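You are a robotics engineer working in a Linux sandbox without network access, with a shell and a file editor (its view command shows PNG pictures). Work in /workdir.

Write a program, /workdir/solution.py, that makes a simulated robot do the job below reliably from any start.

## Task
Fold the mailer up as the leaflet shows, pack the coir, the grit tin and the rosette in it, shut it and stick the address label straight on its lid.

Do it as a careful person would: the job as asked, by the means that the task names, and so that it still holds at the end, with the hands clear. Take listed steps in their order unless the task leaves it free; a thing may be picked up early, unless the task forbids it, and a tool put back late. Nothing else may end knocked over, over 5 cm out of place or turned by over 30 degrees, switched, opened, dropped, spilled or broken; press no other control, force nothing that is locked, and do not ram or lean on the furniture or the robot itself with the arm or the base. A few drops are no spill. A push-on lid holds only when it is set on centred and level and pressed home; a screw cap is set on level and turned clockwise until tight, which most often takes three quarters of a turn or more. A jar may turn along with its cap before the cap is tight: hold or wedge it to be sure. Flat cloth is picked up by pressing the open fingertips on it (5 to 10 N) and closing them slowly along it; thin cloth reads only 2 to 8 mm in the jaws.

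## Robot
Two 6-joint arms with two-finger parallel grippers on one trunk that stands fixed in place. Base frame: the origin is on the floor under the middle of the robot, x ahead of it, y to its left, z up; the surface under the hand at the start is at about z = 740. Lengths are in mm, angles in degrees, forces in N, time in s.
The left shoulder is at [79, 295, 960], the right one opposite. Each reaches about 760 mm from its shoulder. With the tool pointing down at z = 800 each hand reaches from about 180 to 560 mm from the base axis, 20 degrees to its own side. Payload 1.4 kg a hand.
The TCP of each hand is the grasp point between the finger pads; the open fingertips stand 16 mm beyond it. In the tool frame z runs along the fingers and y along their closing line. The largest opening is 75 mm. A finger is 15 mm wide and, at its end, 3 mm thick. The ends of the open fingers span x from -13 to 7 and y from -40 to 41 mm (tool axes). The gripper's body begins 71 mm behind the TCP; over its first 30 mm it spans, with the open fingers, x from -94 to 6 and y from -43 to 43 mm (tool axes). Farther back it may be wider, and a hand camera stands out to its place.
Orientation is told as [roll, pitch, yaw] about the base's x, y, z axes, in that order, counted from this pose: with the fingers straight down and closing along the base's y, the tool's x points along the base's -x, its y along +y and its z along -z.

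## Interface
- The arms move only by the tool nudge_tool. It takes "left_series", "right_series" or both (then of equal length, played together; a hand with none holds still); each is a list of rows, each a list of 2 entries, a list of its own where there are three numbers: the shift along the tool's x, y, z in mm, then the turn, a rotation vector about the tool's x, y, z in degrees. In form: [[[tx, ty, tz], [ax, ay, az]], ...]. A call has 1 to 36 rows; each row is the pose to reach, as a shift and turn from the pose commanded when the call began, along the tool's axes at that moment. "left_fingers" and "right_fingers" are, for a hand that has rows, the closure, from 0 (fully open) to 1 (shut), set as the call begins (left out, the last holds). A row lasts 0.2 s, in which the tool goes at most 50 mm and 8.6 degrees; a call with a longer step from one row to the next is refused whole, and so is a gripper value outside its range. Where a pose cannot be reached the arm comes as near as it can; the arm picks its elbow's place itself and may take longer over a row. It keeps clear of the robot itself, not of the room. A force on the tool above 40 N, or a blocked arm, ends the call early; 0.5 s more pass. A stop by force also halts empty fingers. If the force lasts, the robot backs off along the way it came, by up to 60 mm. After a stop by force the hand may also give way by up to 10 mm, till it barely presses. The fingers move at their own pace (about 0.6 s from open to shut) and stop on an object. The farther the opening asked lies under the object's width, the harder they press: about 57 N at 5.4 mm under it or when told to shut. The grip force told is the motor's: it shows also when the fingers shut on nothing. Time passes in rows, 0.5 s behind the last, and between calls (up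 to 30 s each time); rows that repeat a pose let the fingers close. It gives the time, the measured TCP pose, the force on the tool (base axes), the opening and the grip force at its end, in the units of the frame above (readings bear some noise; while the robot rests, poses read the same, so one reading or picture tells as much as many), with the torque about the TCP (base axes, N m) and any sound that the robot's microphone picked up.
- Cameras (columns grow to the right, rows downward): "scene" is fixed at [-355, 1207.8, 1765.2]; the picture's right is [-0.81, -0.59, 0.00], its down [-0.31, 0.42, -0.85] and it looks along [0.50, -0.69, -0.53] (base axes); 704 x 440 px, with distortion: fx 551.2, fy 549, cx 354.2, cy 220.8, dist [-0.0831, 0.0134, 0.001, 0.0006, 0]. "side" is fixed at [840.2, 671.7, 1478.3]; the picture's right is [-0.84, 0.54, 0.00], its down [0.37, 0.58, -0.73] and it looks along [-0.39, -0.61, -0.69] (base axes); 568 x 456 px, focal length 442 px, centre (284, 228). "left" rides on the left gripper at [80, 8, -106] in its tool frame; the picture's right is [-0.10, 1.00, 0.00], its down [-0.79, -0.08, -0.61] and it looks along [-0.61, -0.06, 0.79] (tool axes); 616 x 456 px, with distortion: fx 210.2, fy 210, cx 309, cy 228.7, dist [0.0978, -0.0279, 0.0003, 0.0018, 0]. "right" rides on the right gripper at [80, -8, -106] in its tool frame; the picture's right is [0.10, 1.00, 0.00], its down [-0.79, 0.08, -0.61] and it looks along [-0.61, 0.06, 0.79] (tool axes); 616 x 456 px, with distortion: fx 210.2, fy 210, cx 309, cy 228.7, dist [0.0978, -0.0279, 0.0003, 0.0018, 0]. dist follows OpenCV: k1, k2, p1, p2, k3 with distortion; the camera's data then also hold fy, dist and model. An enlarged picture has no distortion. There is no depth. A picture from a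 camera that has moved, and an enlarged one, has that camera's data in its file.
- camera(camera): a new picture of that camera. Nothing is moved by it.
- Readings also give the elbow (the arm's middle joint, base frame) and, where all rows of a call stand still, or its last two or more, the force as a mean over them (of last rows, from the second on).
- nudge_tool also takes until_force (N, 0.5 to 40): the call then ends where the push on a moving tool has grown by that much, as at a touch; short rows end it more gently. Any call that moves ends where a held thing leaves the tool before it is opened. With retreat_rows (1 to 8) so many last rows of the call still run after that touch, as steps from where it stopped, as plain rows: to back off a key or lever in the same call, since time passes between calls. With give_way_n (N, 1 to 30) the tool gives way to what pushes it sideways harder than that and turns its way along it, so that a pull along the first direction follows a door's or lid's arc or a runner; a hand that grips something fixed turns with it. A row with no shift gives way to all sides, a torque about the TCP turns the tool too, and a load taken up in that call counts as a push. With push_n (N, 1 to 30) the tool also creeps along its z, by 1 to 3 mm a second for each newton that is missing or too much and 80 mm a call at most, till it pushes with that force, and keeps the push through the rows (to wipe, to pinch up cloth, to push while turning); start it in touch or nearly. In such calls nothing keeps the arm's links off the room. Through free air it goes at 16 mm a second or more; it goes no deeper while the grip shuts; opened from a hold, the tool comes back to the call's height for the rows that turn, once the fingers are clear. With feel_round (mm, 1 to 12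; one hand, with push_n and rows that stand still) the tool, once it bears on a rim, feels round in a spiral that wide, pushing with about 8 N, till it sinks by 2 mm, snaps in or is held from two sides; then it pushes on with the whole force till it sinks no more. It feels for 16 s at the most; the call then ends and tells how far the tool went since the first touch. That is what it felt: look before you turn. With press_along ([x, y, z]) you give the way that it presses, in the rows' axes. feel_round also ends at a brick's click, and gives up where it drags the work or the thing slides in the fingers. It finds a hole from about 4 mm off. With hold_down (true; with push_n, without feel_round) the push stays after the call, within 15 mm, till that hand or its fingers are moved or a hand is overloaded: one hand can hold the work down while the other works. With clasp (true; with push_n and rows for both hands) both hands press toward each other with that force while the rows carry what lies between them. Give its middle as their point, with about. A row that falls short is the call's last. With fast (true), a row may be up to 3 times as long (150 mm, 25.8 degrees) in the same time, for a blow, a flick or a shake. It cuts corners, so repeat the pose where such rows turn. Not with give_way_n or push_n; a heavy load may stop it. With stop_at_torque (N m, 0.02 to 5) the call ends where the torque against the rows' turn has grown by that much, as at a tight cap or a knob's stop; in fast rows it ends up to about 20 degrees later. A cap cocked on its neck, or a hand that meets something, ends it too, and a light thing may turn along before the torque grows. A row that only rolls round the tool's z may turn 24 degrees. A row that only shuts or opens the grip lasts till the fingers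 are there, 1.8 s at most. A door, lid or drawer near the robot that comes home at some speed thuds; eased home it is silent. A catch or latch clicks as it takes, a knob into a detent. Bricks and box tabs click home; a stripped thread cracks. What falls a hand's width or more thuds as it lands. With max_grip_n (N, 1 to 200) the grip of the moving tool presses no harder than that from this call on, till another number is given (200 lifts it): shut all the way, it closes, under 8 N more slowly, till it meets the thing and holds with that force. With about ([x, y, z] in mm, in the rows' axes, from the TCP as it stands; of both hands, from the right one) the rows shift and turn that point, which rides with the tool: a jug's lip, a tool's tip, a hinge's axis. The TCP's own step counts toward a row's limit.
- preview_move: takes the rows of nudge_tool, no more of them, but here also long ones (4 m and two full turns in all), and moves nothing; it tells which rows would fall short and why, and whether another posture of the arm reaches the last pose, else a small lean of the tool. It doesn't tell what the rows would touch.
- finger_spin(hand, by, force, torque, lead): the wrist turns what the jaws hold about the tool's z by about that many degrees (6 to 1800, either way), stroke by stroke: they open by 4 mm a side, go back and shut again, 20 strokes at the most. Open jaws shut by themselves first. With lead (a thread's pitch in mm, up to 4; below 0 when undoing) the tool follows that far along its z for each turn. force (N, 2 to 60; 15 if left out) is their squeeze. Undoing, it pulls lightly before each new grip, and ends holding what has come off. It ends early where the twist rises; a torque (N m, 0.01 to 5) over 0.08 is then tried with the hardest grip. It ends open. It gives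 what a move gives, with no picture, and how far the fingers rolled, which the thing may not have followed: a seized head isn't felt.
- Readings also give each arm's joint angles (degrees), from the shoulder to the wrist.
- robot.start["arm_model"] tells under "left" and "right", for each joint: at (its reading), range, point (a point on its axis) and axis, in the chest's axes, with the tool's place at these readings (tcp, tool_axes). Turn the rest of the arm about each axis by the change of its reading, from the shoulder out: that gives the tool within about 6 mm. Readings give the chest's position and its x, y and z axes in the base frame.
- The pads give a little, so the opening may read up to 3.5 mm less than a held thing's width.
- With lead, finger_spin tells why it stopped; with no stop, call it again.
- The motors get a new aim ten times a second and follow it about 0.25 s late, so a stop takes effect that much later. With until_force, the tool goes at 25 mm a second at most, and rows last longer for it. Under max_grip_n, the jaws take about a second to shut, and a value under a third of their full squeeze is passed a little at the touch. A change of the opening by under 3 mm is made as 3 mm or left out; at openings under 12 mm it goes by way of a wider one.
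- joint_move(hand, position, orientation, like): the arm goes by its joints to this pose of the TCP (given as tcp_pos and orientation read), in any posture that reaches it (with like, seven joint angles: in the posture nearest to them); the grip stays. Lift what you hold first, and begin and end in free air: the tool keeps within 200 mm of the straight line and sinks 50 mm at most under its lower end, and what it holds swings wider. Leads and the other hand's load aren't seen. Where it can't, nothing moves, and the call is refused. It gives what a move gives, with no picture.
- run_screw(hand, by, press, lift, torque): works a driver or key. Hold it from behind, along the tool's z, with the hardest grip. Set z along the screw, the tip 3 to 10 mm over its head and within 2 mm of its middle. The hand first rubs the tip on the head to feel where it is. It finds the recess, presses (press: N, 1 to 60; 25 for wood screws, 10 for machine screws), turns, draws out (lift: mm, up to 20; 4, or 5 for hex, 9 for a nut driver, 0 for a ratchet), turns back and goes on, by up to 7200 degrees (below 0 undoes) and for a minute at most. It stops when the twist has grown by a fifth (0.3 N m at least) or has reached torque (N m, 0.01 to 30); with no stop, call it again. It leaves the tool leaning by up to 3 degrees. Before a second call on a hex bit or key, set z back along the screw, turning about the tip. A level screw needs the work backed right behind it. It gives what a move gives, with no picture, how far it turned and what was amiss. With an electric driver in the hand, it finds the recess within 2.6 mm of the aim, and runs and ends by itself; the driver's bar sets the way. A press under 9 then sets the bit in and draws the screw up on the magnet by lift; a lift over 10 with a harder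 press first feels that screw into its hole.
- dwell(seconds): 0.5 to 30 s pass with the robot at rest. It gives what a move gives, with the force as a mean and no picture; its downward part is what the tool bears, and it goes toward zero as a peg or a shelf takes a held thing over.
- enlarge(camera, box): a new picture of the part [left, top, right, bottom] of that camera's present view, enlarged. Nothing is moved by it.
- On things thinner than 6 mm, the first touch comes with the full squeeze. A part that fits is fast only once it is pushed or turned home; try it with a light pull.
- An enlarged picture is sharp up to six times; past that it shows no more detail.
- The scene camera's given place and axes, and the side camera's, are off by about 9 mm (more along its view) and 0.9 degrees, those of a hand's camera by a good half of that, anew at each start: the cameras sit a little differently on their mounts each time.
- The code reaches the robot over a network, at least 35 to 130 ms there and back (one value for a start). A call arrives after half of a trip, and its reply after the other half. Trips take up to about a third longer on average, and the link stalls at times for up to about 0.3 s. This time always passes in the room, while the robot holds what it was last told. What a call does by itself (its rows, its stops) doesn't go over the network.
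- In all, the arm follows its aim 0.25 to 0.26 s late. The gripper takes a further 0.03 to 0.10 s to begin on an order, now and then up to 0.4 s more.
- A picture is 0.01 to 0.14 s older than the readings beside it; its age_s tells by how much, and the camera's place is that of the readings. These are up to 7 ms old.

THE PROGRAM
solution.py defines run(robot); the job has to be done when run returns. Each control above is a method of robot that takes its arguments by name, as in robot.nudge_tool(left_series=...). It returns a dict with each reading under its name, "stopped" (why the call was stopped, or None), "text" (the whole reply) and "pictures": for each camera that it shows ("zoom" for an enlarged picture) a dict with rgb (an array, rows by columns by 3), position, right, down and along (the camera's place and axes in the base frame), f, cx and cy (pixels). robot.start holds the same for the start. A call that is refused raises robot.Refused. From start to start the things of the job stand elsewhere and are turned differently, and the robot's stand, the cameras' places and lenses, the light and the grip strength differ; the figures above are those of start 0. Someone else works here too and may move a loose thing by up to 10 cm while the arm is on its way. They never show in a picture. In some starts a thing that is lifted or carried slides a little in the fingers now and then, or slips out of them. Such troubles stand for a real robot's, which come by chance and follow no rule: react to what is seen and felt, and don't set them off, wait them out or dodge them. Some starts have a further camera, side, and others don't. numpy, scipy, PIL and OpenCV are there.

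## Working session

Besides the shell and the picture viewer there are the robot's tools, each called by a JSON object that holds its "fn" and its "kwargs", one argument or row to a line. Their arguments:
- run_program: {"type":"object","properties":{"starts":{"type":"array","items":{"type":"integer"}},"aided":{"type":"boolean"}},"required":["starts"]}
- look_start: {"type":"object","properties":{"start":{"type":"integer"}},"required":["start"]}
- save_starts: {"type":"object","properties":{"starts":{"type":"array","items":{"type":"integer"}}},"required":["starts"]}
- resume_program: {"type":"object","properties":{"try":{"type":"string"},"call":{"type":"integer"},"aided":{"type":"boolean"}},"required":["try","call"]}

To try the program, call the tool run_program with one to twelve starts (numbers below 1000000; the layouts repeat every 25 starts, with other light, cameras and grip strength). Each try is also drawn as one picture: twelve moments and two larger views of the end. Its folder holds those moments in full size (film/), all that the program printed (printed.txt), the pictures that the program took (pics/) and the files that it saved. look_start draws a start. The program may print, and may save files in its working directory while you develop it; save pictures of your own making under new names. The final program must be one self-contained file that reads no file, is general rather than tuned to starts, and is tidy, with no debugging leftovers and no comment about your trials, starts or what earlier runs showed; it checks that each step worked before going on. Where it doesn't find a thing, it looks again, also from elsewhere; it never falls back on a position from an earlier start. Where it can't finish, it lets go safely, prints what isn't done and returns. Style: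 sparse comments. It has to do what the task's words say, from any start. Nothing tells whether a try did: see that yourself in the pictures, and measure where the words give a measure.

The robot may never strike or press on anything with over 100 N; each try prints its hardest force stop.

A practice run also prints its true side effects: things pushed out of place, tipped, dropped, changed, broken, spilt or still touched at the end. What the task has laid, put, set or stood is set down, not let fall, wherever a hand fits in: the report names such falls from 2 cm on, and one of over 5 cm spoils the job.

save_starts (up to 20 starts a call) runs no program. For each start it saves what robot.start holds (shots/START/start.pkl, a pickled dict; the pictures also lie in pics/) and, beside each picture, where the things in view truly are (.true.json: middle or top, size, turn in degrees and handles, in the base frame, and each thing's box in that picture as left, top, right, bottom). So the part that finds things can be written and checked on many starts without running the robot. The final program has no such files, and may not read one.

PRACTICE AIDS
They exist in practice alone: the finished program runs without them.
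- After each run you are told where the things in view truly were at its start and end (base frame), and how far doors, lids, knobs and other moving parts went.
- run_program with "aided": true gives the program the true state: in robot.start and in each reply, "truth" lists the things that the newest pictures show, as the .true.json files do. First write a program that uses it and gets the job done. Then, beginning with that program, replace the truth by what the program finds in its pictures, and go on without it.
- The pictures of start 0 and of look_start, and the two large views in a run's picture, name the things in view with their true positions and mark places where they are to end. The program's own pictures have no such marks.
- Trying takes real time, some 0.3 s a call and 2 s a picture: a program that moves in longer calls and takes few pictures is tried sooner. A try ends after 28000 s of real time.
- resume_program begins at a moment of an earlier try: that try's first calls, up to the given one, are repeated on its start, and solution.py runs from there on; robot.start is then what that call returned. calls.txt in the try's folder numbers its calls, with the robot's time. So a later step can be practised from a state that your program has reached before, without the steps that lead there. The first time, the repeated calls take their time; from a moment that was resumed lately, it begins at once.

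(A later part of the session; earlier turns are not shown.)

```bash
cd /workdir && sed -n 205,405p job.py
```

```text
        for again in range(3):
            if B.box.A[h+ear]>=80: break
            if end<0 and h==B.first and (again or B.box.A['front']>89.5): set_front(B,h,85.5,2.6)
            fold_ear(B,h,end,again)
        need(B.box.A[h+ear]>=62,'the '+h+ear+' does not stay in')
    B.travel({h:B.place(h,(-40,140,150),lean(-15,15),-130)})
def set_front(B,h,angle,within):
    "The other hand turns the front wall. Past upright, its ears would jam on the table."
    o=OTHER[h]
    for _ in range(6):
        M=review(B,h,front=6,back=5,lid=4,**{h+'_front_ear':6,h+'_back_ear':6}); more=angle-B.box.A['front']
        if abs(more)<within: return M
        B.go({o:turned(B.cmd[o],M.o-64*M.R[:,0],M.R[:,1]*more)},rest=2); B.expect(front=angle)
    need(abs(more)<4,'the front wall does not stand upright')
def stand_back(B,h):
    "Pushes the back wall upright by the wing."
    for _ in range(3):
        if B.box.A['back']>86: return
        M=B.place; lid=B.box.A['back']+B.box.A['lid']; P=lambda a,b: M(h,(64+a+66*cd(lid),b,70+66*sd(lid)),slant(40,0),(0,0,-1))
        B.travel({h:P(40,200)}); B.go({h:[P(45,125),P(-45,125),P(10,125),P(10,200)]},step=12); B.expect(back=89,lid=B.box.A['lid']+8); review(B,h,back=5,lid=6)
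def side_pose(M,h,b,z,out=0,w=0,force=(0,0),finger=-1,ahead=-29,a=-12):
    "finger is -1 for the inner finger and 1 for the outer one."
    up=unit(vec(np.tan(np.radians(ahead)),sd(out),cd(out)))
    return lead(h,M(h,(a,b,z),up,pad=vec(0,finger*cd(out),-finger*sd(out))*(w/2+1e-3)),M.axes(h)@vec(0,*force),TIP)
def ears_grip(M,h,b,z,a=2): return side_pose(M,h,b,z,ahead=-34,a=a)
def hold_ears(B,h):
    "Pinches both ears where they meet, which keeps the front and back walls up."
    S=lambda M,*v: ears_grip(M,h,*v)
    M=approach(B,h,lambda M:S(M,130,110,-12),46,**{h+'_front_ear':5,h+'_back_ear':5})
    B.go({h:[S(M,106,90,-8),S(M,106,40),S(M,106,13)]},rest=1); B.settle(h)
    B.go({h:S(M,100,13)},{h:20},rest=1); B.settle(h); B.jaws(h,0)
    need(B.width(h)>1,'the ears were missed'); B.expect(**{h+'_front_ear':90,h+'_back_ear':90})
def let_go(B,h,width,out=0):
    B.jaws(h,width); B.sync(h); p,T=B.cmd[h]; B.leave(h,(p+B.place.axes(h)@(0,out,105),T))
def raise_side(B,h,tilt=19):
    "The other hand tips the box, so that a finger gets under the side flap and stands it up."
    o=OTHER[h]; flat=B.cmd[o]; M=approach(B,h,lambda M:side_pose(M,h,235,165,30),0,tilt=2); S=lambda *a,**k: side_pose(M,h,*a,**k)
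    def tipped(angle): return turned(flat,flat[0]+flat[1]@TIP,M.R@(SG[h]*angle,0,0))
    def P(angle,outer,out,r=60,gap=3,force=3):
        a=angle+outer; hinge=vec(-100+203*cd(angle),203*sd(angle))
        return S(*hinge+r*vec(cd(a),sd(a))+gap*vec(sd(a),-cd(a)),out,force=force*vec(-sd(a),cd(a)))
    B.go({h:S(262,180,35),o:tipped(tilt)},turn=3,rest=1)
    B.go({h:[S(270,135,50),S(260,82,58)]},rest=1); B.go({h:P(tilt,0,62,60,10,0)},step=12,rest=1)
    for v in [(tilt,20,56),(tilt*.6,40,52),(0,62,48),(0,88,45)]:
        B.go({h:P(*v),o:tipped(v[0])},step=8,turn=3,rest=1)
    B.go({h:S(110,105,42,0,(-3,0))},step=8,rest=1)
def roll(B,h):
    "Rolls the inner wall over the ears and squeezes it down."
    S=lambda *a: side_pose(B.place,h,*a); A=B.box.A; creased=A[h+' outer']>25 and A[h+' top']+A[h+' inner']>70
    if A[h+' outer']<=25:
        raise_side(B,h); B.go({h:S(104,110,42,75,(-3,0))},{h:75},step=8,rest=1); B.go({h:S(72,102,45,75,(-3,-2))},step=8)
    else:
        approach(B,h,lambda M:side_pose(M,h,190,110,45,75,finger=1),75,tilt=2)
        B.go({h:[S(b,z,45,75,(force,0),1) for b,z,force in ((175,32,0),(128,42,-3),(105,50,-5))]},step=10,rest=1)
    if not creased: B.go({h:S(54,72,45,75,(0,-4))},step=8,rest=1)
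    first=[(56,25,48,-5),(56,8,42,-4),(50,5,28,-2)] if creased else [(60,34,22,0),(52,18,17,0)]
    for w,out,z,force in first+[(46,0,15,0),(32,0,20,0),(18,0,28,0)]:
        B.insist({h:S(106,z,out,w,(force,0),1)},{h:w},rest=2)
def seat_pose(M,h,z,b=100): return side_pose(M,h,b,z,ahead=-43,a=32)
def stroke(B,h,force):
    "Squeezes the double wall shut and slides the fingers down it; gives how thick it was."
    S=lambda z: side_pose(B.place,h,100,z,ahead=-27,a=-8)
    B.go({h:S(37)},step=12,rest=1); B.settle(h,tries=1); B.jaws(h,0,6,max_grip_n=force); B.insist({h:S(8)},step=4,rest=1); width=B.width(h)
    B.sync(h); B.jaws(h,max(18,width+3),max_grip_n=200)
    return width
def palm(B,h,force,clicks):
    "Holds the double wall shut and presses on it with the palm."
    B.go({h:seat_pose(B.place,h,25)},step=12,rest=1); B.settle(h); B.jaws(h,0,6,max_grip_n=force)
    if B.width(h)<14:
        B.go({h:seat_pose(B.place,h,13)},step=4,rest=1)
        for _ in range(2):
            if B.clicks<clicks: B.shift({h:[0*UP]*6},push_n=26,along=-UP)
    B.jaws(h,max(18,B.width(h)+3),max_grip_n=200); B.sync(h)
def seat(B,h,clicks):
    "Works the double wall till its tabs are heard to click into their slots; gives how thick it was."
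    for firm,light in ((16,6),(10,9),(20,5),(7,12),(14,6),(18,9),(10,5)):
        width=stroke(B,h,firm)
        if B.clicks<clicks and 6<width<13: palm(B,h,light,clicks)
        if B.clicks>=clicks or not 6<width<26: break
    B.jaws(h,max(30,width+12)); B.leave(h,[lifted(B.cmd[h],35),side_pose(B.place,h,100,100)])
    return width
def side_grip(M,h,z): return side_pose(M,h,100,z,ahead=-30,a=0)
def hold_side(B,h):
    S=lambda M,z: side_grip(M,h,z)
    M=approach(B,h,lambda M:S(M,105),36,shift=5); B.go({h:S(M,85)},rest=1); B.settle(h); B.go({h:S(M,30)},rest=1); B.settle(h); B.jaws(h,0)
    need(B.width(h)>5,'the side wall was missed')
def side_poses(M,h): return [(h,side_pose(M,h,*v)) for v in ((235,165,30),(262,80,58),(160,57,62),(54,72,45,75),(100,92))]+[(h,seat_pose(M,h,14))]
def anchor(B,h,T):
    "Tows the box to T and presses it on the table there."
    for _ in range(3):
        if h in B.pressed: B.unhold(h,0*UP); B.feel(h,4)
        tow(B,h,T); B.hold(h,18)
        if off(review(B,OTHER[h],shift=12,front=4,back=4,lid=4),T)<22: return
def first_ears(B):
    "Folds the ears on the free hand's side, which then holds them together."
    h=B.first; o=OTHER[h]; grips=lambda M:[ears_grip(M,h,*v) for v in ((100,13),(106,40),(106,90,-8))]
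    T=spot(B,385,lambda M:ear_poses(M,h)+[(h,pose) for pose in grips(M.moved(-12))]+[(o,wall_pose(M,o,85))])
    anchor(B,o,T); set_front(B,h,85.5,2.6); fold_ears(B,h)
    if B.margin(h,*grips(B.place))<2: anchor(B,o,T)
    set_front(B,h,88,1.7); stand_back(B,h); hold_ears(B,h); B.unhold(o,0*UP); let_go(B,o,30,35)
def second_ears(B):
    h=B.first; o=OTHER[h]; review(B,o,0,front=12,back=8); need(min(B.box.A['front'],B.box.A['back'])>78,'the ears do not hold the walls up')
    tow(B,h,spot(B,385,lambda M:ear_poses(M,o)+side_poses(M,o)+[(h,ears_grip(M,h,100,13))])); review(B,o); fold_ears(B,o)
def lock_side(B,h):
    "Stands a side wall up and rolls its inner wall till the tabs click."
    clicks=B.clicks+2
    for _ in range(3):
        roll(B,h)
        if B.sabotage(h): B.jaws(h,30); B.leave(h,[lifted(B.cmd[h],35),side_pose(B.place,h,100,100)]); B.expect(**{h+'_outer':52,h+'_top':55,h+'_inner':57}); review(B,h,tilt=2,**{h+'_outer':16,h+'_top':6,h+'_inner':12}); continue  #D
        width=seat(B,h,clicks)
        if B.clicks>=clicks: return B.expect(B.place,**{h+'_outer':90,h+'_top':88,h+'_inner':92})
        outer,top,inner=(52,55,57) if width>6 else (0,5,20)
        B.expect(**{h+'_outer':outer,h+'_top':top,h+'_inner':inner}); review(B,h,tilt=2,**{h+'_outer':16,h+'_top':6,h+'_inner':12})
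    raise Failed('the '+h+' wall does not lock')
def first_side(B): lock_side(B,OTHER[B.first])
def second_side(B):
    h=B.first; o=OTHER[h]; hold_side(B,o)
    if holding(B,h): let_go(B,h,40); B.expect(**{h+'_front_ear':84,h+'_back_ear':80})
    review(B,h,0,**{h+'_front_ear':8,h+'_back_ear':8})
    tow(B,o,spot(B,385,lambda M:side_poses(M,h)+[(o,side_grip(M,o,30))])); lock_side(B,h)
def to_packing(B):
    "Sets the box down where the left hand can fetch the goods past its lid."
    h=B.first; o=OTHER[h]; B.travel({h:lookout(B.place,h)})
    y=np.clip(min([B.seen[name].o[1] for name in GOODS if B.seen[name].o[0]>420],default=400)-320,-35,10); T=Frame(402+y/4,y,0)
    if not holding(B,o): hold_side(B,o)
    B.travel({h:lookout(T,h)}); tow(B,o,T); let_go(B,o,40); review(B,o)
# For each of the goods: its widths, where in the box it lands and is slid to, and the hand's lean.
GOODS={'coir':((44,64),-54,-54,20),'grit tin':((51,),16,6,14),'rosette':((43,),64,60,8)}
def grasp(place,side,tilt):
    "A hand that closes across side and leans toward it, with its pads about place."
    T=axes(-UP*cd(tilt)-side*sd(tilt),side)
    return place-T@vec(3,0,16)-side*12*sd(tilt)/cd(tilt),T
def aside_pose(M):
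    "From here, the left hand's ways to the goods and to the box are both clear of the lid."
    return grasp(M.o+M.R@(-20,270,110),M.R[:,1],14)
def grasps(B,name,F):
    "The headings, leans and widths with which a thing may be taken, the best first."
    widths,_,_,least=GOODS[name]; turns=[(turn,widths[0],0) for turn in range(0,360,15)]; M=B.place
    if name=='coir': turns=[(F.yaw+90*k+off,widths[k%2],abs(off)) for k in range(4) for off in (0,-12,12) if not (off and k%2)]
    if F.tipped: turns=[(F.yaw+across+off,widths[0],abs(off)) for across in (90,270) for off in range(-30,31,15)]
    def worth(option):
        side,tilt,width,askew=option; poses=[grasp(F.o+UP*z,side,tilt) for z in (10,80)]; reach=B.margin(L,*poses)
        hand=np.concatenate([HAND@T.T+p for p,T in poses+[midway(L,aside_pose(M),poses[1],k)[0] for k in (.4,.7)]])
        lid=norm(np.maximum(abs((hand-M.o)@M.R-(85,0,150))-(25,154,70),0),1).min()
        return min(reach,8)+reach/50+side[1]/4-(tilt-least)/3-(width-widths[0])/2+min(lid,32)/4.5-askew/4
    options=[(rv(UP*turn)[:,0],least+more,width,askew) for turn,width,askew in turns for more in range(0,25,6)]
    return [option[:3] for option in sorted(options,key=worth,reverse=True)]
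def best_grasp(B,name,F):
    ranked=grasps(B,name,F)
    def fine(side,tilt,_):
        poses=[grasp(F.o+(-6,0,10),side,tilt),grasp(F.o+UP*80,side,tilt)]
        return B.margin(L,*poses)>14 or all(B.reaches(L,pose) for pose in poses)
    return next((option for option in ranked[:15] if fine(*option)),ranked[0])
def fetch(B,name):
    "Takes a thing off the board; gives the pose there, the hand's lean and the height of its grip."
    planned=[]
    def above(F):
        planned[:]=F.yaw,*best_grasp(B,name,F)
        return grasp(F.o+UP*80,*planned[1:3])
    F=close_in(B,L,name,above,75); yaw,side,tilt,width=planned
    if name=='coir' or F.tipped: side=rv(UP*np.clip((F.yaw-yaw+90)%180-90,-30,30))@side
    G=lambda z: grasp(F.o+UP*z,side,tilt)
    B.go({L:G(45)},{L:min(75,width+24)},rest=1); B.settle(L); B.go({L:G(16)},step=12,rest=1); B.settle(L,tries=1); B.feel(L,4); foot=B.tip(L)[2]-TABLE
    need(foot<20,'a finger landed on the '+name)
    B.go({L:G(foot+4)},rest=1); B.jaws(L,0,6,max_grip_n=12); need(abs(B.width(L)-width)<(12 if F.tipped else 8),'the '+name+' was missed')
    need(B.go({L:[G(foot+20),G(75)]},step=15),'the '+name+' slipped')
    return G(foot+4),tilt,foot+4-(FOOT[name] if foot>6 else 0)
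def aside(B): B.travel({L:aside_pose(B.place)},step=25)
def put(B,name,tilt,grip):
    "Sets the held thing down in the box, beside those that are there."
    _,land,b,least=GOODS[name]; askew=max(0,tilt-least-6); tilt-=askew; low=3+grip+20*sd(askew); P=lambda M,b,z: grasp(M.o+M.R@(0,b,z),M.R[:,1],tilt)
    aside(B); approach(B,L,lambda M:P(M,land,105),eye=R); B.settle(L); glance(B,L,3); M=B.place
    for dodge in (0,-6,6,-12):
        need(B.width(L)>30,'the '+name+' slipped'); B.go({L:[P(M,land+dodge,30),P(M,land+dodge,low+2)]},step=12,rest=1); high=B.tip(L)[2]-TABLE-low
        if high<8: break
        B.go({L:P(M,land+dodge,low+high+22)},rest=1)
    need(high<20,'the '+name+' did not go in'); B.go({L:P(M,b+dodge,low)},step=12,rest=1)
    B.jaws(L,min(75,B.width(L)+8),max_grip_n=200); B.go({L:[P(M,b+dodge+10*sd(tilt),25),P(M,b+30*sd(tilt),115)]},step=20)
def rise(B): B.go({L:lifted(B.cmd[L],max(0,860-B.cmd[L][0][2]))}); aside(B)
def carry(B,name):
    "Takes one of the goods to the box, or else back to the board."
    aside(B); home,tilt,grip=fetch(B,name)
    try: put(B,name,tilt,grip)
    except Failed:
        if B.width(L)>30: rise(B); B.travel({L:lifted(home,70)},step=20); B.go({L:home},step=12,rest=1)
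        raise
def unpacked(B):
    "The goods whose colour is not seen at their place in the box."
    M=approach(B,L,lambda M:M(L,(-15,20,135),lean(-15,5)),0); cam=B.shot(L).view(B.err)
    for name in GOODS: B.judge_thing(name,spy(cam,name,3,M,90),cam)  #D
    def there(name,blob):
        X=((cam.on(blob,TABLE+24)-M.o)@M.R)[:,:2]; a,b=X.mean(0)
        return abs(a)<55 and abs(b-GOODS[name][2])<35 and 400<cv2.contourArea(cv2.convexHull(X.astype(np.float32)))<6000
    return [name for name in GOODS if not any(there(name,blob) for blob in blobs(cam,name)) and not spy(cam,name,3,M,90)]
def astray(B,name):
    "Whether a thing that is not seen at its place in the box has still to be packed."
    try: scout(B,L,name)
    except Failed: return name not in B.packed
    return (abs(B.place.local(L,B.seen[name].o)[:2])>(64,100)).any()
def pack(B):
    "Carries the goods to the box till all of them are seen in it."
```

```bash
cd /workdir && cat bot.py; cat eye.py | head -150
```

```text
from see import *
import re
JOINTS=[0,1,3,4,5,6]
def lean(ahead=0,out=0):
    "Direction from fingertip to wrist for a lean away from the robot and outward."
    return unit([np.tan(np.radians(ahead)),np.tan(np.radians(out)),1])
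def slant(rise,around): return vec(cd(rise)*sd(around),cd(rise)*cd(around),sd(rise))
def heading(c):
    "The camera's side of the hand: 0 is outward, -90 is toward the robot."
    return vec(sd(c),cd(c),0)
class Frame:
    "A place on the table. Each hand sees it mirrored: a runs away from the robot and b outward."
    def __init__(s,x,y,yaw,tipped=False):
        s.o=vec(x,y,TABLE); s.yaw=yaw; s.R=rv((0,0,yaw)); s.tipped=tipped
    def axes(s,h): return s.R*(1,SG[h],1)
    def __call__(s,h,tip,up=UP,cam=-90,at=TIP,pad=None):
        A=s.axes(h); T=axes(-A@up,A@(heading(cam) if np.isscalar(cam) else vec(*cam))); p=s.o+A@vec(*tip)-T@at
        if pad is not None: p=p-T[:,1]*np.sign(T[:,1]@A@vec(*pad))*norm(pad)
        return p,T
    def local(s,h,X): return s.axes(h).T@(X-s.o)
    def moved(s,a=0,b=0,turn=0): return Frame(*(s.o+s.R@(a,b,0))[:2],s.yaw+turn)
def reading(r,h):
    T=Rotation.from_euler('xyz',r[h+'_orientation'],degrees=True).as_matrix()@DOWN
    return vec(*r[h+'_tcp_pos']),T,vec(*r[h+'_joint angles'])[JOINTS]
class Shot:
    "A hand's picture, with the camera's place in the tool's axes."
    def __init__(s,h,picture,r):
        s.h=h; s.cam=Cam(picture); p,T,s.q=reading(r,h); s.mount=T.T@(s.cam.o-p),T.T@s.cam.R
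    def place(s,err):
        p,T=true_pose(s.h,s.q,err)
        return p+T@(s.mount[0]+err[12:15]),T@rv(err[15:])@s.mount[1]
    def view(s,err):
        s.cam.o,s.cam.R=s.place(err[s.h])
        return s.cam
def calibrate(sights,tips,blank):
    "Both arms' errors and the blank's place, from where each picture shows the blank and the fingertips."
    def unpack(z): return {L:z[:18]*SPREAD,R:z[18:36]*SPREAD},Mailer(blank.o+(*z[36:38]*30,0),rv(UP*z[38]*5)@blank.R)
    def misfit(z):
        err,box=unpack(z); out=[]
        for shot,o,Q in sights:
            o1,Q1=shot.place(err[shot.h]); d=np.r_[(box.o+box.R@(o+160*Q[:,2])-o1-160*Q1[:,2])/.9,np.degrees(cv2.Rodrigues(box.R@Q@Q1.T)[0][:,0])/.22]
            out+=list(d/np.sqrt(1+norm(d)/4))
        for shot,rays,points in tips:
            e=err[shot.h]; d=(points-shot.mount[0]-e[12:15])@rv(e[15:])@shot.mount[1]; d=(d[:,:2]/d[:,2:]-rays).ravel()*300
            out+=list(d/np.sqrt(1+norm(d)/4))
        return np.r_[out,z]
    best=least_squares(misfit,np.zeros(39),method='lm',ftol=1e-4)
    return *unpack(best.x),norm(best.fun[:6*len(sights)].reshape(-1,6),1)
def sight(shot,box):
    return shot,box.R.T@(shot.cam.o-box.o),box.R.T@shot.cam.R
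def tip_sight(shot,width):
    points=vec((6.2,-2-width/2,16),(6.2,2+width/2,16)) if width>10 else vec((5.9,0,16))
    cam=shot.cam; found=fingertips(cam,cam.px((points-shot.mount[0])@shot.mount[1]@cam.R.T+cam.o))
    return [] if found is None else [(shot,(cam.ray(found)@cam.R)[:,:2],points)]
class Failed(Exception):
    "A step did not work."
def need(fine,trouble):
    if not fine: raise Failed(trouble)
def lifted(pose,z): return pose[0]+UP*z,pose[1]
def drawn(pose,back): return pose[0]-pose[1][:,2]*back,pose[1]
def turned(pose,pivot,turn): return pivot+rv(turn)@(pose[0]-pivot),rv(turn)@pose[1]
def carried(pose,M,T): return T.o+T.R@M.R.T@(pose[0]-M.o),T.R@M.R.T@pose[1]
def midway(h,start,goal,k):
    "Poses part of the way to goal: on the straight line, and where turning the joints evenly leads."
    P,_,T=fk(h,ik(h,*start)[0]*(1-k)+ik(h,*goal)[0]*k)
    return (start[0]+(goal[0]-start[0])*k,T),(P[6],T)
def paced(start,poses):
    "The poses, each within a row's longest step of the one before."
    out=[start]
    for p,T in poses:
        p0,T0=out[-1]; turn=logR(T0.T@T)
        out.append((p0+(p-p0)*49/max(49,norm(p-p0)),T0@rv(turn*8.4/max(8.4,norm(turn)))))
    return out[1:]
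def block(*spans): return np.stack(np.meshgrid(*[np.linspace(a,b,int(b-a)//22+2) for a,b in spans]),-1).reshape(-1,3)
# The hand's fingers, body, camera and wrist, in the tool's axes.
HAND=np.concatenate([block((-26,7),(-8,8),(-10,16)),block((-55,7),(-22,22),(-52,-33)),block((-97,5),(-42,42),(-87,-58)),block((70,100),(-23,23),(-125,-95)),block((-110,-14),(-30,30),(-200,-140))])
def off_trunk(p,T):
    P=HAND@T.T+p
    return np.maximum(P[:,0]-np.minimum(162,155-.18*(P[:,2]-900)),abs(P[:,1])-420).min()
class Bot:
    "The two arms, commanded and read in true poses."
    def __init__(s,robot):
        s.robot=robot; s.last=robot.start; s.err={h:np.zeros(18) for h in SG}; s.cmd={}; s.pressed={}; s.stop=None; s.row=0; s.misfit=[]; s.clicks=0
        s.box=None; s.seen={}; s.things=[]; s.wall=-900; s.first=None; s.packed=set(); s.slew=0
        s.sync(L,R)
    def call(s,name,**kw):
        r=getattr(s.robot,name)(**kw)
        if 'left_tcp_pos' in r: s.last=r
        s.clicks+=sum(line.count('click') for line in r['text'].split('\n') if line.startswith('heard'))
        return r
    def pose(s,h):
        p,T,q=reading(s.last,h); P,_,T0=fk(h,q); p1,T1=true_pose(h,q,s.err[h])
        return p+p1-P[6],T1@T0.T@T
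    def tip(s,h,at=TIP):
        p,T=s.pose(h)
        return p+T@at
    def force(s,h): return vec(*s.last.get(h+'_mean force',s.last[h+'_wrist_force']))
    def width(s,h): return s.last[h+'_grip_width']
    def margin(s,h,*poses):
        "Roughly the degrees by which the poses keep off the joints' ends, the trunk and the wall."
        read=[read_pose(h,pose,s.err[h],1) for pose in poses]
        return min(min(ik(h,*pose)[1],off_trunk(*pose)/2+1,s.off_wall(h,pose)/2) for pose in read)
    def eased(s,h,pose):
        "A pose close to this one that keeps off the joints' ends and the trunk."
        p,T=pose
        for _ in range(3):
            p=p+(max(0,8-off_trunk(p,T)),0,0); q=ik(h,*read_pose(h,(p,T),s.err[h]))[0]
            T=true_pose(h,np.clip(q,LIMITS[:,0]+6,LIMITS[:,1]-6),s.err[h])[1]
        return p,T
    def off_wall(s,h,pose):
        return fk(h,ik(h,*pose)[0])[0][:,1].min()-s.wall-55 if h==R and pose[0][1]<-150 else 99
    def sync(s,*hands):
        for h in hands: s.cmd[h]=s.pose(h)
    def recalibrate(s,sights,tips,blank):
        s.err,blank,s.misfit=calibrate(sights,tips,blank); s.sync(L,R)
        return blank
    def level(s,h): s.cmd[h]=np.r_[s.cmd[h][0][:2],s.pose(h)[0][2]],s.cmd[h][1]
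    def send(s,rows,jaws=None,along=None,**options):
        "Plays poses; tells whether all of them were played."
        for i in range(0,len(next(iter(rows.values()))),36):
            args=dict(options)
            for h in rows:
                p0,T0=read_pose(h,s.cmd[h],s.err[h]); poses=paced((p0,T0),[read_pose(h,row,s.err[h]) for row in rows[h][i:i+36]])
                args[h+'_series']=[[(T0.T@(p-p0)).round(3).tolist(),logR(T0.T@T).round(3).tolist()] for p,T in poses]
                if jaws and h in jaws: args[h+'_fingers']=max(0,1-jaws[h]/75)
                if along is not None: args['press_along']=(s.cmd[h][1].T@unit(along)).round(4).tolist()
                s.cmd[h]=rows[h][i:i+36][-1]
            r=s.call('nudge_tool',**args); s.stop=r['stopped'] or ('out of reach' if 'out of reach' in r['text'] else None)
            if s.stop:
                s.sync(*rows); s.row=i+int((re.findall(r'row (\d+)',r['text']) or [1])[0])
                return False
        return True
    def insist(s,ways,jaws=None,**options):
        "A move that goes on when card gives way between the fingers."
        for _ in range(3):
            if s.go(ways,jaws,**options) or 'left the tool' not in s.stop: break
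    def go(s,ways,jaws=None,step=25,turn=6,rest=0,**options):
        "Moves the hands together through their poses, passing over those that are out of reach."
        ways={h:[s.cmd[h]]+(w if isinstance(w,list) else [w]) for h,w in ways.items()}; rows={h:[] for h in ways}; leg=[]
        for k in range(1,max(map(len,ways.values()))):
            legs={h:(w[min(k-1,len(w)-1)],w[min(k,len(w)-1)]) for h,w in ways.items()}
            n=1+int(max(max(norm(b[0]-a[0])/step,norm(logR(a[1].T@b[1]))/turn) for a,b in legs.values())); leg+=[k]*n
            for h,(a,b) in legs.items():
                d=logR(a[1].T@b[1]); rows[h]+=[(a[0]+(b[0]-a[0])*i/n,a[1]@rv(d*i/n)) for i in range(1,n+1)]
        if s.send({h:w+w[-1:]*rest for h,w in rows.items()},jaws,**options): return True
        k=leg[min(s.row,len(leg))-1]
        return s.stop=='out of reach' and k<leg[-1] and s.go({h:w[k+1:] or w[-1:] for h,w in ways.items()},jaws,step,turn,rest,**options)
    def leave(s,h,way,**options):
        "A move that has to take a hand clear of the card."
        s.go({h:way},**options); end=way[-1] if isinstance(way,list) else way
        need(norm(s.pose(h)[0]-end[0])<40,'the '+h+' hand did not get clear')
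    def travel(s,goals,jaws=None,step=35):
        "Nearly straight moves in free air on which the wrists turn as their joints do."
        def between(h,k):
            straight,by_joints=midway(h,s.cmd[h],goals[h],k)
            return straight if s.margin(h,straight)>3 else by_joints
        for _ in range(2):
            if s.go({h:[between(h,k) for k in (.25,.5,.75)]+[goals[h]] for h in goals},jaws,step,7.6,1): return s.settle(*goals,tries=1,tol=7)
            if s.stop!='out of reach' and 'left the tool' not in s.stop: break
        need(all(norm(s.cmd[h][0]-p)<15 for h,(p,_) in goals.items()),'a hand did not get through: '+s.stop)
    def reaches(s,h,pose):
        p0,T0=read_pose(h,s.cmd[h],s.err[h]); q0,q1=ik(h,p0,T0)[0],ik(h,*read_pose(h,pose,s.err[h]))[0]
        rows=[fk(h,q0+(q1-q0)*k) for k in (.25,.5,.75,1)]
        text=s.call('preview_move',**{h+'_series':[[(T0.T@(P[6]-p0)).tolist(),logR(T0.T@T).tolist()] for P,_,T in rows]})['text']
        return 'row 4' not in text
    def shift(s,ways,jaws=None,**options):
        return s.send({h:[(s.cmd[h][0]+d,s.cmd[h][1]) for d in ds] for h,ds in ways.items()},jaws,**options)
    def jaws(s,h,width,rows=2,**options): return s.shift({h:[0*UP]*rows},{h:width},**options)
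    def settle(s,*hands,tries=2,tol=1.2):
        "Takes out what a hand in free air stands off its command."
        goal=dict(s.cmd)
        for _ in range(tries):
            off={h:goal[h][0]-s.pose(h)[0] for h in hands}
            if max(map(norm,off.values()))<tol: break
            if not s.shift({h:[d*min(.8,12/(norm(d)+1e-9))]*2 for h,d in off.items()}): return
        s.cmd.update(goal)
    def turn(s,h,axis,angle,at,step=3,**options):
        p,T=s.cmd[h]; n=int(abs(angle)/step)+1
        return s.send({h:[turned((p,T),p+T@at,axis*angle*min(1,i/n)) for i in range(1,n+2)]},**options)
    def feel(s,h,force=8):
        "Lowers the hand till it stands on something."
        for rows in (5,3,3,3,3,3):
            z=s.tip(h)[2]; s.shift({h:[0*UP]*rows},push_n=force,along=-UP)
            if z-s.tip(h)[2]<1 or s.force(h)[2]>force+1: break
        s.level(h)
    def hold(s,h,force=22):
        s.feel(h); s.pressed[h]=0*UP; more=force-8
        for _ in range(3):
            d=give(h,s.pose(h),-UP*more,TIP); n=int(norm(d)/8)+1; s.pressed[h]=s.pressed[h]+d
            s.shift({h:[d*min(1,i/n) for i in range(1,n+2)]}); more=force+2-s.force(h)[2]
            if more<5: break
    def unhold(s,h,away=50*UP):
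        d=-s.pressed.pop(h,0*UP); s.shift({h:[d/2,d,d]+[d+away*i/3 for i in (1,2,3,3)]}); s.sync(h)
    @property
    def place(s): return Frame(*s.box.o[:2],np.degrees(np.arctan2(-s.box.R[0,1],s.box.R[1,1])))
    def expect(s,place=None,**angles):
        "Tells the model of the mailer what has been done to it."
        if place: s.box=Mailer(place.o,place.R,s.box.A)
        s.box.A.update({n.replace('_',' '):a for n,a in angles.items()})
    def shot(s,h):
        r=s.call('camera',camera=h)
        return Shot(h,r['pictures'][h],s.last)
def give(h,pose,force,at):
    "How far the command has to lead for a fingertip to push with this force."
    P,A,T=fk(h,ik(h,*pose)[0]); J=np.cross(A,(P[6]+T@at-P[:6])/1000).T
    return 1000*J@(J.T@force/STIFFNESS)
def lead(h,pose,force,at=EDGE): return pose[0]+give(h,pose,force,at),pose[1]
from bot import *
VIEWS=[((-20,120,130),(-10,10),-90),((30,130,110),(-5,20),0),((-40,130,110),(-35,10),-45),((20,120,120),(-25,15),-160),((70,130,130),(-4,5),-60),((-50,130,120),(-5,38),-90)]
def parked(h): return vec(300,SG[h]*300,930),DOWN
def park(B,*hands,jaws=None):
    B.go({h:lifted(B.cmd[h],max(0,890-B.cmd[h][0][2])) for h in hands},step=35)
    B.travel({h:parked(h) for h in hands},jaws)
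def seen(found): return found[2]>40 and found[1]>.27*found[2]
def fit_blank(cam,blank):
    "The blank as a badly known camera sees it."
    spread=about(blank,cam.o,8,3); best=fit(cam,blank,spread)
    for u,v in [(1,0),(-1,0),(0,1),(0,-1),(1,1),(-1,-1),(1,-1),(-1,1)]:
        if best[1]>max(30,.36*best[2]): break
        best=max(best,fit(cam,moved(blank,spread[:,3:]@(cam.R@(u,v,0))*1.2),spread),key=lambda f:f[1])
    return best
def find_blank(B):
    cams=[B.shot(h).view(B.err) for h in SG]+[Cam(B.call('camera',camera='scene')['pictures']['scene'])]
    found=[(fit(cam,guess,about(guess,cam.o,8,2)),guess) for cam in cams for guess in blank_guesses(cam)]
    best,guess=max(found,key=lambda f:f[0][1])
    print('blank',guess.o,best[1:])  #D
    return guess if seen(best) else None
def survey(B):
    "Finds the flat blank and learns from pictures of it how far the arms' readings are off."
    park(B,L,R,jaws={L:75,R:75}); tips=[t for h in SG for t in tip_sight(B.shot(h),B.width(h))]
    for attempt in range(4):
        blank=find_blank(B)
        if blank is None:
            B.travel({h:(vec(260+40*attempt,SG[h]*(150+30*attempt),980),DOWN) for h in SG}); continue
        W=Frame(np.clip(blank.o[0],350,400),np.clip(blank.o[1],-30,50),0); sights=[]
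        for i in range(len(VIEWS)):
            views={L:VIEWS[i],R:VIEWS[i-2]}
            B.travel({h:W(h,tip,lean(*up),cam) for h,(tip,up,cam) in views.items()},{L:0,R:0})
            for h in SG:
                shot=B.shot(h); tips+=tip_sight(shot,0); found=fit_blank(shot.view(B.err),blank)
                print(h,i,'%.0f/%d'%found[1:],end=' ')  #D
                if seen(found): sights.append(sight(shot,found[0]))
            if sights: blank=B.recalibrate(sights,tips,blank)
        good={h:sum(s.h==h and e<4 for (s,_,_),e in zip(sights,B.misfit)) for h in SG}
        print(good,B.misfit)  #D
        if min(good.values())>3 and sum(good.values())>=len(sights)-1: return blank
        B.err={h:np.zeros(18) for h in SG}; B.sync(L,R); park(B,L,R)
    raise Failed('the blank was not found')
def lookout(M,h):
    p,T=Frame(*M.o[:2],np.clip(M.yaw*SG[h],-8,16)*SG[h])(h,(-55,215,170),lean(-8,20))
    return p+(max(0,14-off_trunk(p,T)),0,0),T
def search(cam,box,tilt,loose):
    "Tries places all around the one where the mailer was."
    guesses=[moved(box,np.r_[x,y,0,0,0,turn,np.zeros(len(NAMES)-1)]) for x in range(-110,111,22) for y in range(-110,111,22) for turn in (-20,-10,0,10,20) if x*x+y*y<125**2]
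    rough=[fit(cam,guess,about(guess,guess.o,10,4)[:,[0,1,5]],(7,3.5)) for guess in guesses]
    return max((follow(cam,f[0],5,tilt,**loose) for f in sorted(rough,key=lambda f:.2*f[2]-f[1])[:4]),key=lambda f:f[1])
def look(B,h,shift=8,tilt=0,free=True,**loose):
    "Updates the model of the mailer from a hand's picture; a free hand may look from elsewhere."
    if not tilt: B.expect(B.place)
    for attempt in range(3):
        cam=B.shot(h).view(B.err); box,share=follow(cam,B.box,shift,tilt,**loose)
        B.judge(h,cam,shift,tilt,loose,box,share)  #D
        if share<.3:
            other,better=search(cam,B.box,tilt,loose)
            if better>share+.03: box,share=other,better
        if share>=(.27 if free else .17):
            B.box=box
            return B.place
        if not free: break
        B.go({h:lifted(B.cmd[h],max(0,900-B.cmd[h][0][2]))}); B.travel({h:lifted(lookout(B.place.moved(-25*attempt),h),25*attempt)})
    raise Failed('the mailer is not to be seen as it should be')
def glance(B,h,shift,**loose):
    "A look from a hand that is at work; tells whether the mailer was seen about as expected."
    cam=B.shot(h).view(B.err); box,share=follow(cam,B.box,shift,**loose)
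    B.judge(h,cam,shift,0,loose,box,share)  #D
    if share>=.25: B.box=box
    return share>=.25
def approach(B,h,pose,jaws=None,eye=None,step=35,**spread):
    "Goes to a pose by the mailer and looks, till the mailer is seen to stay put."
    for _ in range(4):
        goal=pose(B.place); B.travel({h:goal},None if jaws is None else {h:jaws},step); M=look(B,eye or h,**spread)
        if norm(pose(M)[0]-B.cmd[h][0])<25: return M
    raise Failed('the mailer does not stay put')
def review(B,h,jaws=None,**spread): return approach(B,h,lambda M:lookout(M,h),jaws,**spread)
ROOM=Frame(0,0,0)
FOOT={'coir':9,'grit tin':9,'rosette':9,'label':75}
def spy(cam,name,foot,near=None,within=135):
    "The thing's place in this picture, or None. A rosette that has slipped may lie on its side."
    for tipped in (False,True) if near and name=='rosette' else (False,):
        found=[(misfit,v) for misfit,v in find(cam,name,TABLE+foot,tipped) if misfit<(4.5 if name=='rosette' else 2.4)]
        if near: found=[(misfit+norm(v[:2]-near.o[:2])/80,v) for misfit,v in found if norm(v[:2]-near.o[:2])<within]
        if found: return Frame(*min(found,key=lambda f:f[0])[1],tipped)
    return None
def scout(B,h,*names):
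    "Looks over a hand's side of the table, from one place after another, till the things are found."
    missing=list(names)
    for x,y,pitch in ((390,390,20),(280,390,-8),(440,300,10),(370,490,25),(330,380,0),(430,260,25),(270,270,-8),(460,420,30),(260,480,-8)):
        B.travel({h:ROOM(h,(x,min(y,-B.wall-110) if h==R else y,195),lean(-pitch,0))},{h:0}); cam=B.shot(h).view(B.err)
        if h==R and B.wall<-850: B.wall=table_end(cam)
        for name in list(missing):
            place=spy(cam,name,FOOT[name],B.seen.get(name),300)
            B.judge_thing(name,place,cam)  #D
            if place: B.seen[name]=place; missing.remove(name)
        if not missing: return
    raise Failed('not found: '+', '.join(missing))
def close_in(B,h,name,pose,jaws):
    "Goes to a pose by a thing and looks from there, till the thing is seen to stay put."
    for _ in range(5):
        was=B.seen[name]; B.travel({h:pose(was)},{h:jaws}); cam=B.shot(h).view(B.err); place=spy(cam,name,FOOT[name],was)
        B.judge_thing(name,place,cam)  #D
        if place is None: B.go({h:lifted(B.cmd[h],max(0,900-B.cmd[h][0][2]))}); scout(B,h,name); continue
        B.seen[name]=place
        if norm(place.o-was.o)<25: return place
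    raise Failed('the '+name+' does not stay put')
def obstacles(B):
    "The feeder, the board and the goods as blocks: each one's place, half length, half width and height."
    row=B.seen['rosette'].o-B.seen['coir'].o; board=Frame(*B.seen['grit tin'].o[:2],np.degrees(np.arctan2(row[1],row[0])))
    return [(B.seen['label'].moved(38),(60,59,77)),(board,(130,50,9)),(board,(110,32,42))]
```

View /workdir/runs/183_start1004/film.png

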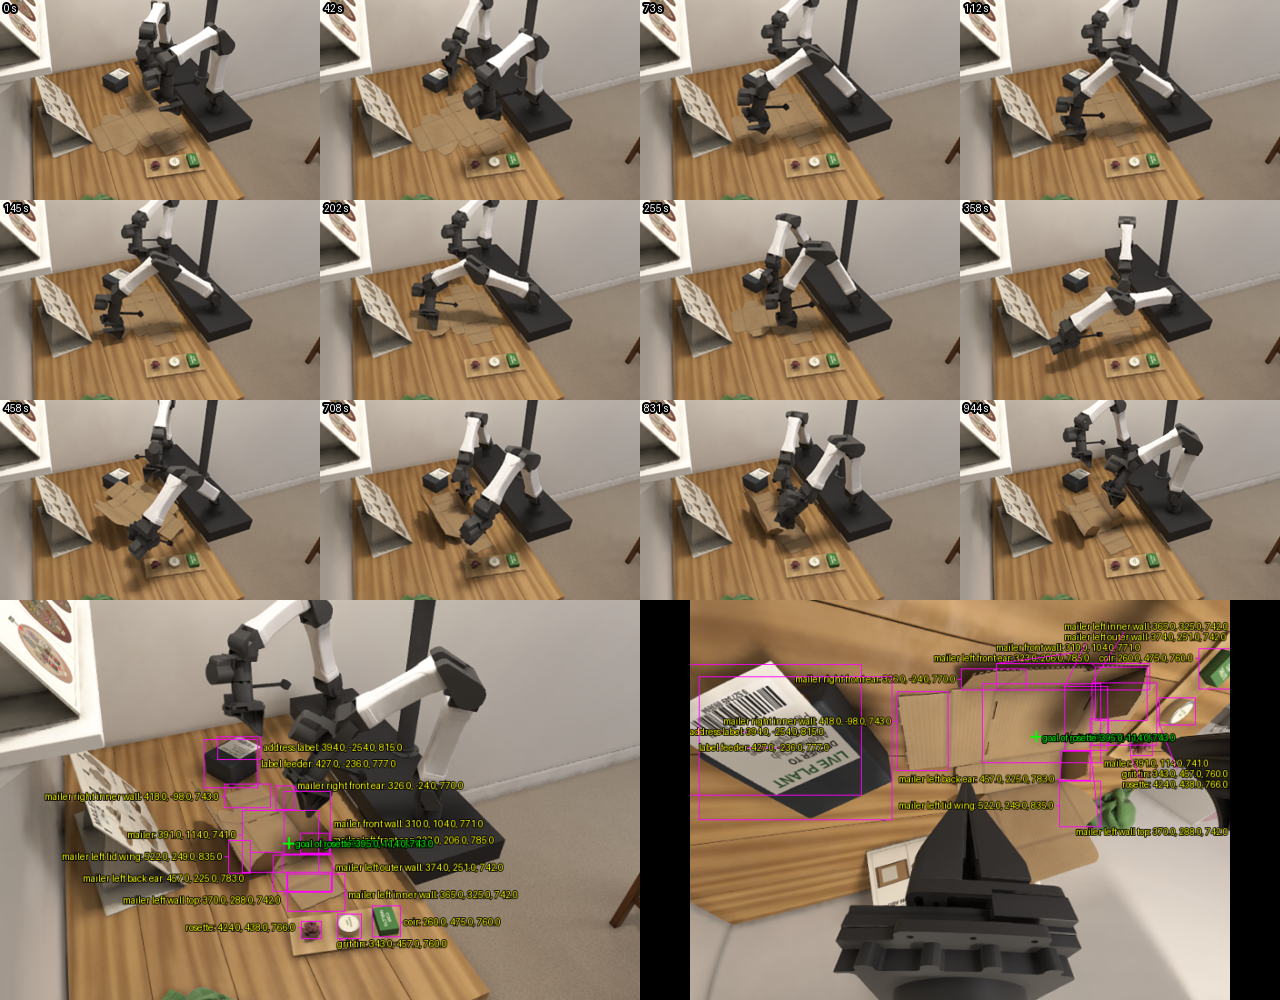

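View /workdir/runs/183_start1011/film.png

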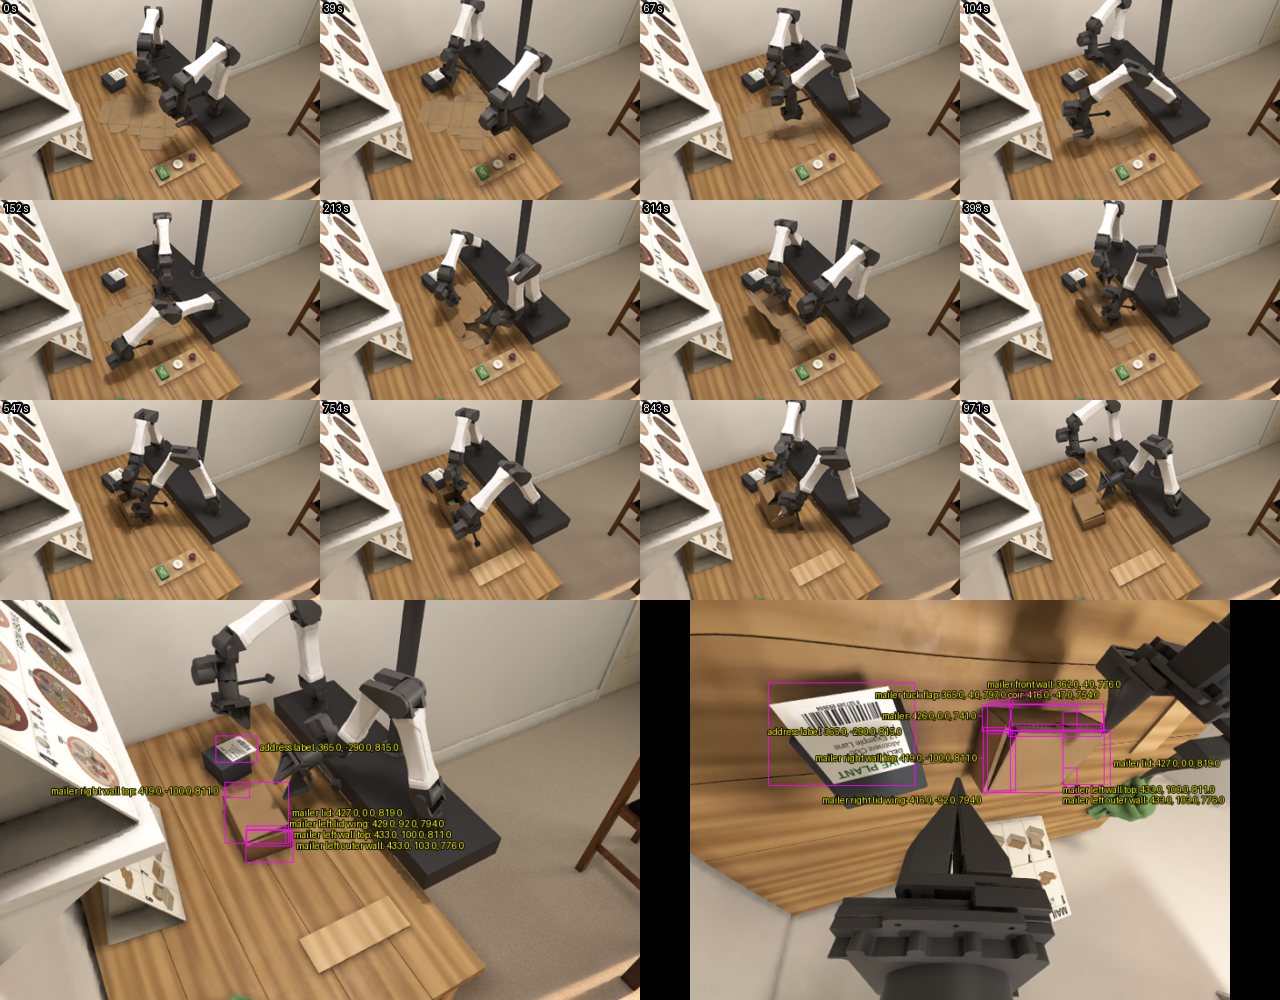

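```bash
cd /workdir && ls runs/183_start1011; cat runs/183_start1011/printed.txt; wc -l runs/183_start1011/calls.txt; tail -75 runs/183_start1011/calls.txt | cut -c1-260; ls runs/183_start1011/pics | tail -22
```

```text
calls.txt
film
film.png
pics
printed.txt
solution.py
shutting the box: the lid does not stay shut
shutting the box: a hand did not get through: out of reach
shutting the box: a hand did not get through: out of reach
not done: shutting the box; sticking the label on; pressing the label down
555 runs/183_start1011/calls.txt
481 854.0 s camera
482 855.6 s nudge_tool
483 857.2 s nudge_tool
484 857.3 s camera
485 858.9 s nudge_tool
486 860.5 s nudge_tool
487 863.8 s nudge_tool
488 865.4 s nudge_tool
489 865.4 s camera
490 870.3 s nudge_tool
491 870.5 s camera
492 872.1 s nudge_tool
493 873.1 s nudge_tool
494 874.0 s nudge_tool
495 877.4 s nudge_tool
496 878.8 s nudge_tool
497 880.0 s nudge_tool
498 881.1 s nudge_tool
499 881.2 s camera
500 883.2 s nudge_tool
501 884.9 s nudge_tool
502 884.9 s camera
503 887.2 s nudge_tool
504 888.6 s nudge_tool
505 888.8 s camera
506 889.6 s camera
507 891.6 s nudge_tool
508 892.8 s nudge_tool
509 893.9 s nudge_tool
510 894.0 s camera
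511 894.7 s camera
512 898.9 s nudge_tool
513 901.0 s nudge_tool
514 903.2 s nudge_tool
515 905.4 s nudge_tool
516 906.9 s nudge_tool
517 908.1 s nudge_tool
518 909.3 s nudge_tool
519 913.2 s nudge_tool
520 915.2 s nudge_tool
521 918.8 s nudge_tool
522 918.8 s camera
523 920.8 s nudge_tool
524 921.9 s nudge_tool
525 923.1 s nudge_tool
526 924.7 s nudge_tool
527 924.7 s camera
528 928.2 s nudge_tool
529 928.3 s camera
530 931.9 s nudge_tool
531 933.4 s nudge_tool
532 933.5 s camera
533 938.1 s nudge_tool
534 938.8 s nudge_tool
535 939.6 s nudge_tool
536 940.4 s nudge_tool
537 941.1 s nudge_tool
538 942.1 s nudge_tool
539 944.2 s nudge_tool
540 945.4 s nudge_tool
541 947.0 s nudge_tool
542 947.0 s camera
543 953.0 s nudge_tool
544 953.0 s camera
545 957.0 s nudge_tool
546 958.6 s nudge_tool
547 958.6 s camera
548 963.4 s nudge_tool
549 964.2 s nudge_tool
550 964.9 s nudge_tool
551 965.7 s nudge_tool
552 966.5 s nudge_tool
553 967.4 s nudge_tool
554 969.4 s nudge_tool
555 970.6 s nudge_tool
555_right.json
555_right.png
556_left.json
556_left.png
560_right.json
560_right.png
561_left.json
561_left.png
572_right.json
572_right.png
577_right.json
577_right.png
579_left.json
579_left.png
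582_left.json
582_left.png
593_right.json
593_right.png
595_left.json
595_left.png
598_left.json
598_left.png
```

```bash
cd /workdir && cat runs/183_start1004/printed.txt; wc -l runs/183_start1004/calls.txt; grep -n -i -E "reach|stop" runs/183_start1004/calls.txt | cut -c1-300 | head -30; ls runs/183_start1004/pics | tr '\n' ' '
```

```text
raising the back wall: a hand did not get through: out of reach
the front wall, the ears and the first side wall: the left back ear does not stay in
the front wall, the ears and the first side wall: the left back ear does not stay in
the front wall, the ears and the first side wall: the ears do not hold the walls up
not done: the front wall, the ears and the first side wall; the second side wall; setting the box down; packing; shutting the box; sticking the label on; pressing the label down
431 runs/183_start1004/calls.txt
000_left.json 000_left.png 000_right.json 000_right.png 000_scene.json 000_scene.png 000_side.json 000_side.png 003_left.json 003_left.png 004_right.json 004_right.png 005_left.json 005_left.png 006_right.json 006_right.png 007_scene.json 007_scene.png 009_left.json 009_left.png 010_right.json 010_right.png 013_left.json 013_left.png 014_right.json 014_right.png 016_left.json 016_left.png 017_right.json 017_right.png 020_left.json 020_left.png 021_right.json 021_right.png 024_left.json 024_left.png 025_right.json 025_right.png 028_left.json 028_left.png 029_right.json 029_right.png 031_left.json 031_left.png 034_left.json 034_left.png 036_right.json 036_right.png 039_left.json 039_left.png 051_left.json 051_left.png 054_left.json 054_left.png 073_left.json 073_left.png 094_left.json 094_left.png 114_left.json 114_left.png 133_left.json 133_left.png 162_right.json 162_right.png 164_left.json 164_left.png 167_left.json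 167_left.png 179_left.json 179_left.png 182_left.json 182_left.png 194_left.json 194_left.png 196_left.json 196_left.png 207_left.json 207_left.png 209_left.json 209_left.png 221_left.json 221_left.png 224_left.json 224_left.png 244_left.json 244_left.png 278_right.json 278_right.png 294_right.json 294_right.png 307_left.json 307_left.png 311_left.json 311_left.png 316_left.json 316_left.png 318_left.json 318_left.png 321_left.json 321_left.png 329_left.json 329_left.png 332_left.json 332_left.png 339_left.json 339_left.png 346_left.json 346_left.png 349_left.json 349_left.png 354_right.json 354_right.png 357_left.json 357_left.png 368_left.json 368_left.png 373_left.json 373_left.png 375_left.json 375_left.png 383_left.json 383_left.png 390_left.json 390_left.png 399_left.json 399_left.png 404_right.json 404_right.png 406_left.json 406_left.png 417_left.json 417_left.png 422_left.json 422_left.png 424_left.json 424_left.png 427_left.json 427_left.png 434_left.json 434_left.png 439_left.json 439_left.png 444_left.json 444_left.png 447_left.json 447_left.png 450_left.json 450_left.png 455_left.json 455_left.png 459_left.json 459_left.png 463_left.json 463_left.png 465_left.json 465_left.png 478_right.json 478_right.png 
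```

```bash
cd /workdir && cat > m2.py <<'EOF'
import sys,glob,cv2,numpy as np
run=sys.argv[1]; names=sys.argv[2:]
ims=[]
for n in names:
    f=glob.glob(f'runs/{run}/pics/{n}*.png')[0]
    im=cv2.resize(cv2.imread(f),(616,456)); cv2.putText(im,f.split('/')[-1],(5,20),0,.6,(0,255,255),2); ims.append(im)
while len(ims)%3: ims.append(ims[0]*0)
cv2.imwrite('v/a.png',np.vstack([np.hstack(ims[i:i+3]) for i in range(0,len(ims),3)]))
EOF
python3 m2.py 183_start1011 555 556 560 561 572 577 579 582 593; ls runs/183_start1011/film; cat runs/183_start1011/pics/572_right.json
```

```text
00_0s.png
01_39s.png
02_67s.png
03_104s.png
04_152s.png
05_213s.png
06_314s.png
07_398s.png
08_547s.png
09_754s.png
10_843s.png
11_971s.png
{"position": [260.4, -262.1, 1014.7], "right": [-0.1485, 0.9342, 0.3243], "down": [0.7301, -0.1176, 0.6731], "along": [0.667, 0.3368, -0.6647], "f": 210.2, "cx": 309.0, "cy": 228.7, "fy": 210.0, "dist": [0.0978, -0.0279, 0.0003, 0.0018, 0], "model": "radial", "age_s": 0.032}
```

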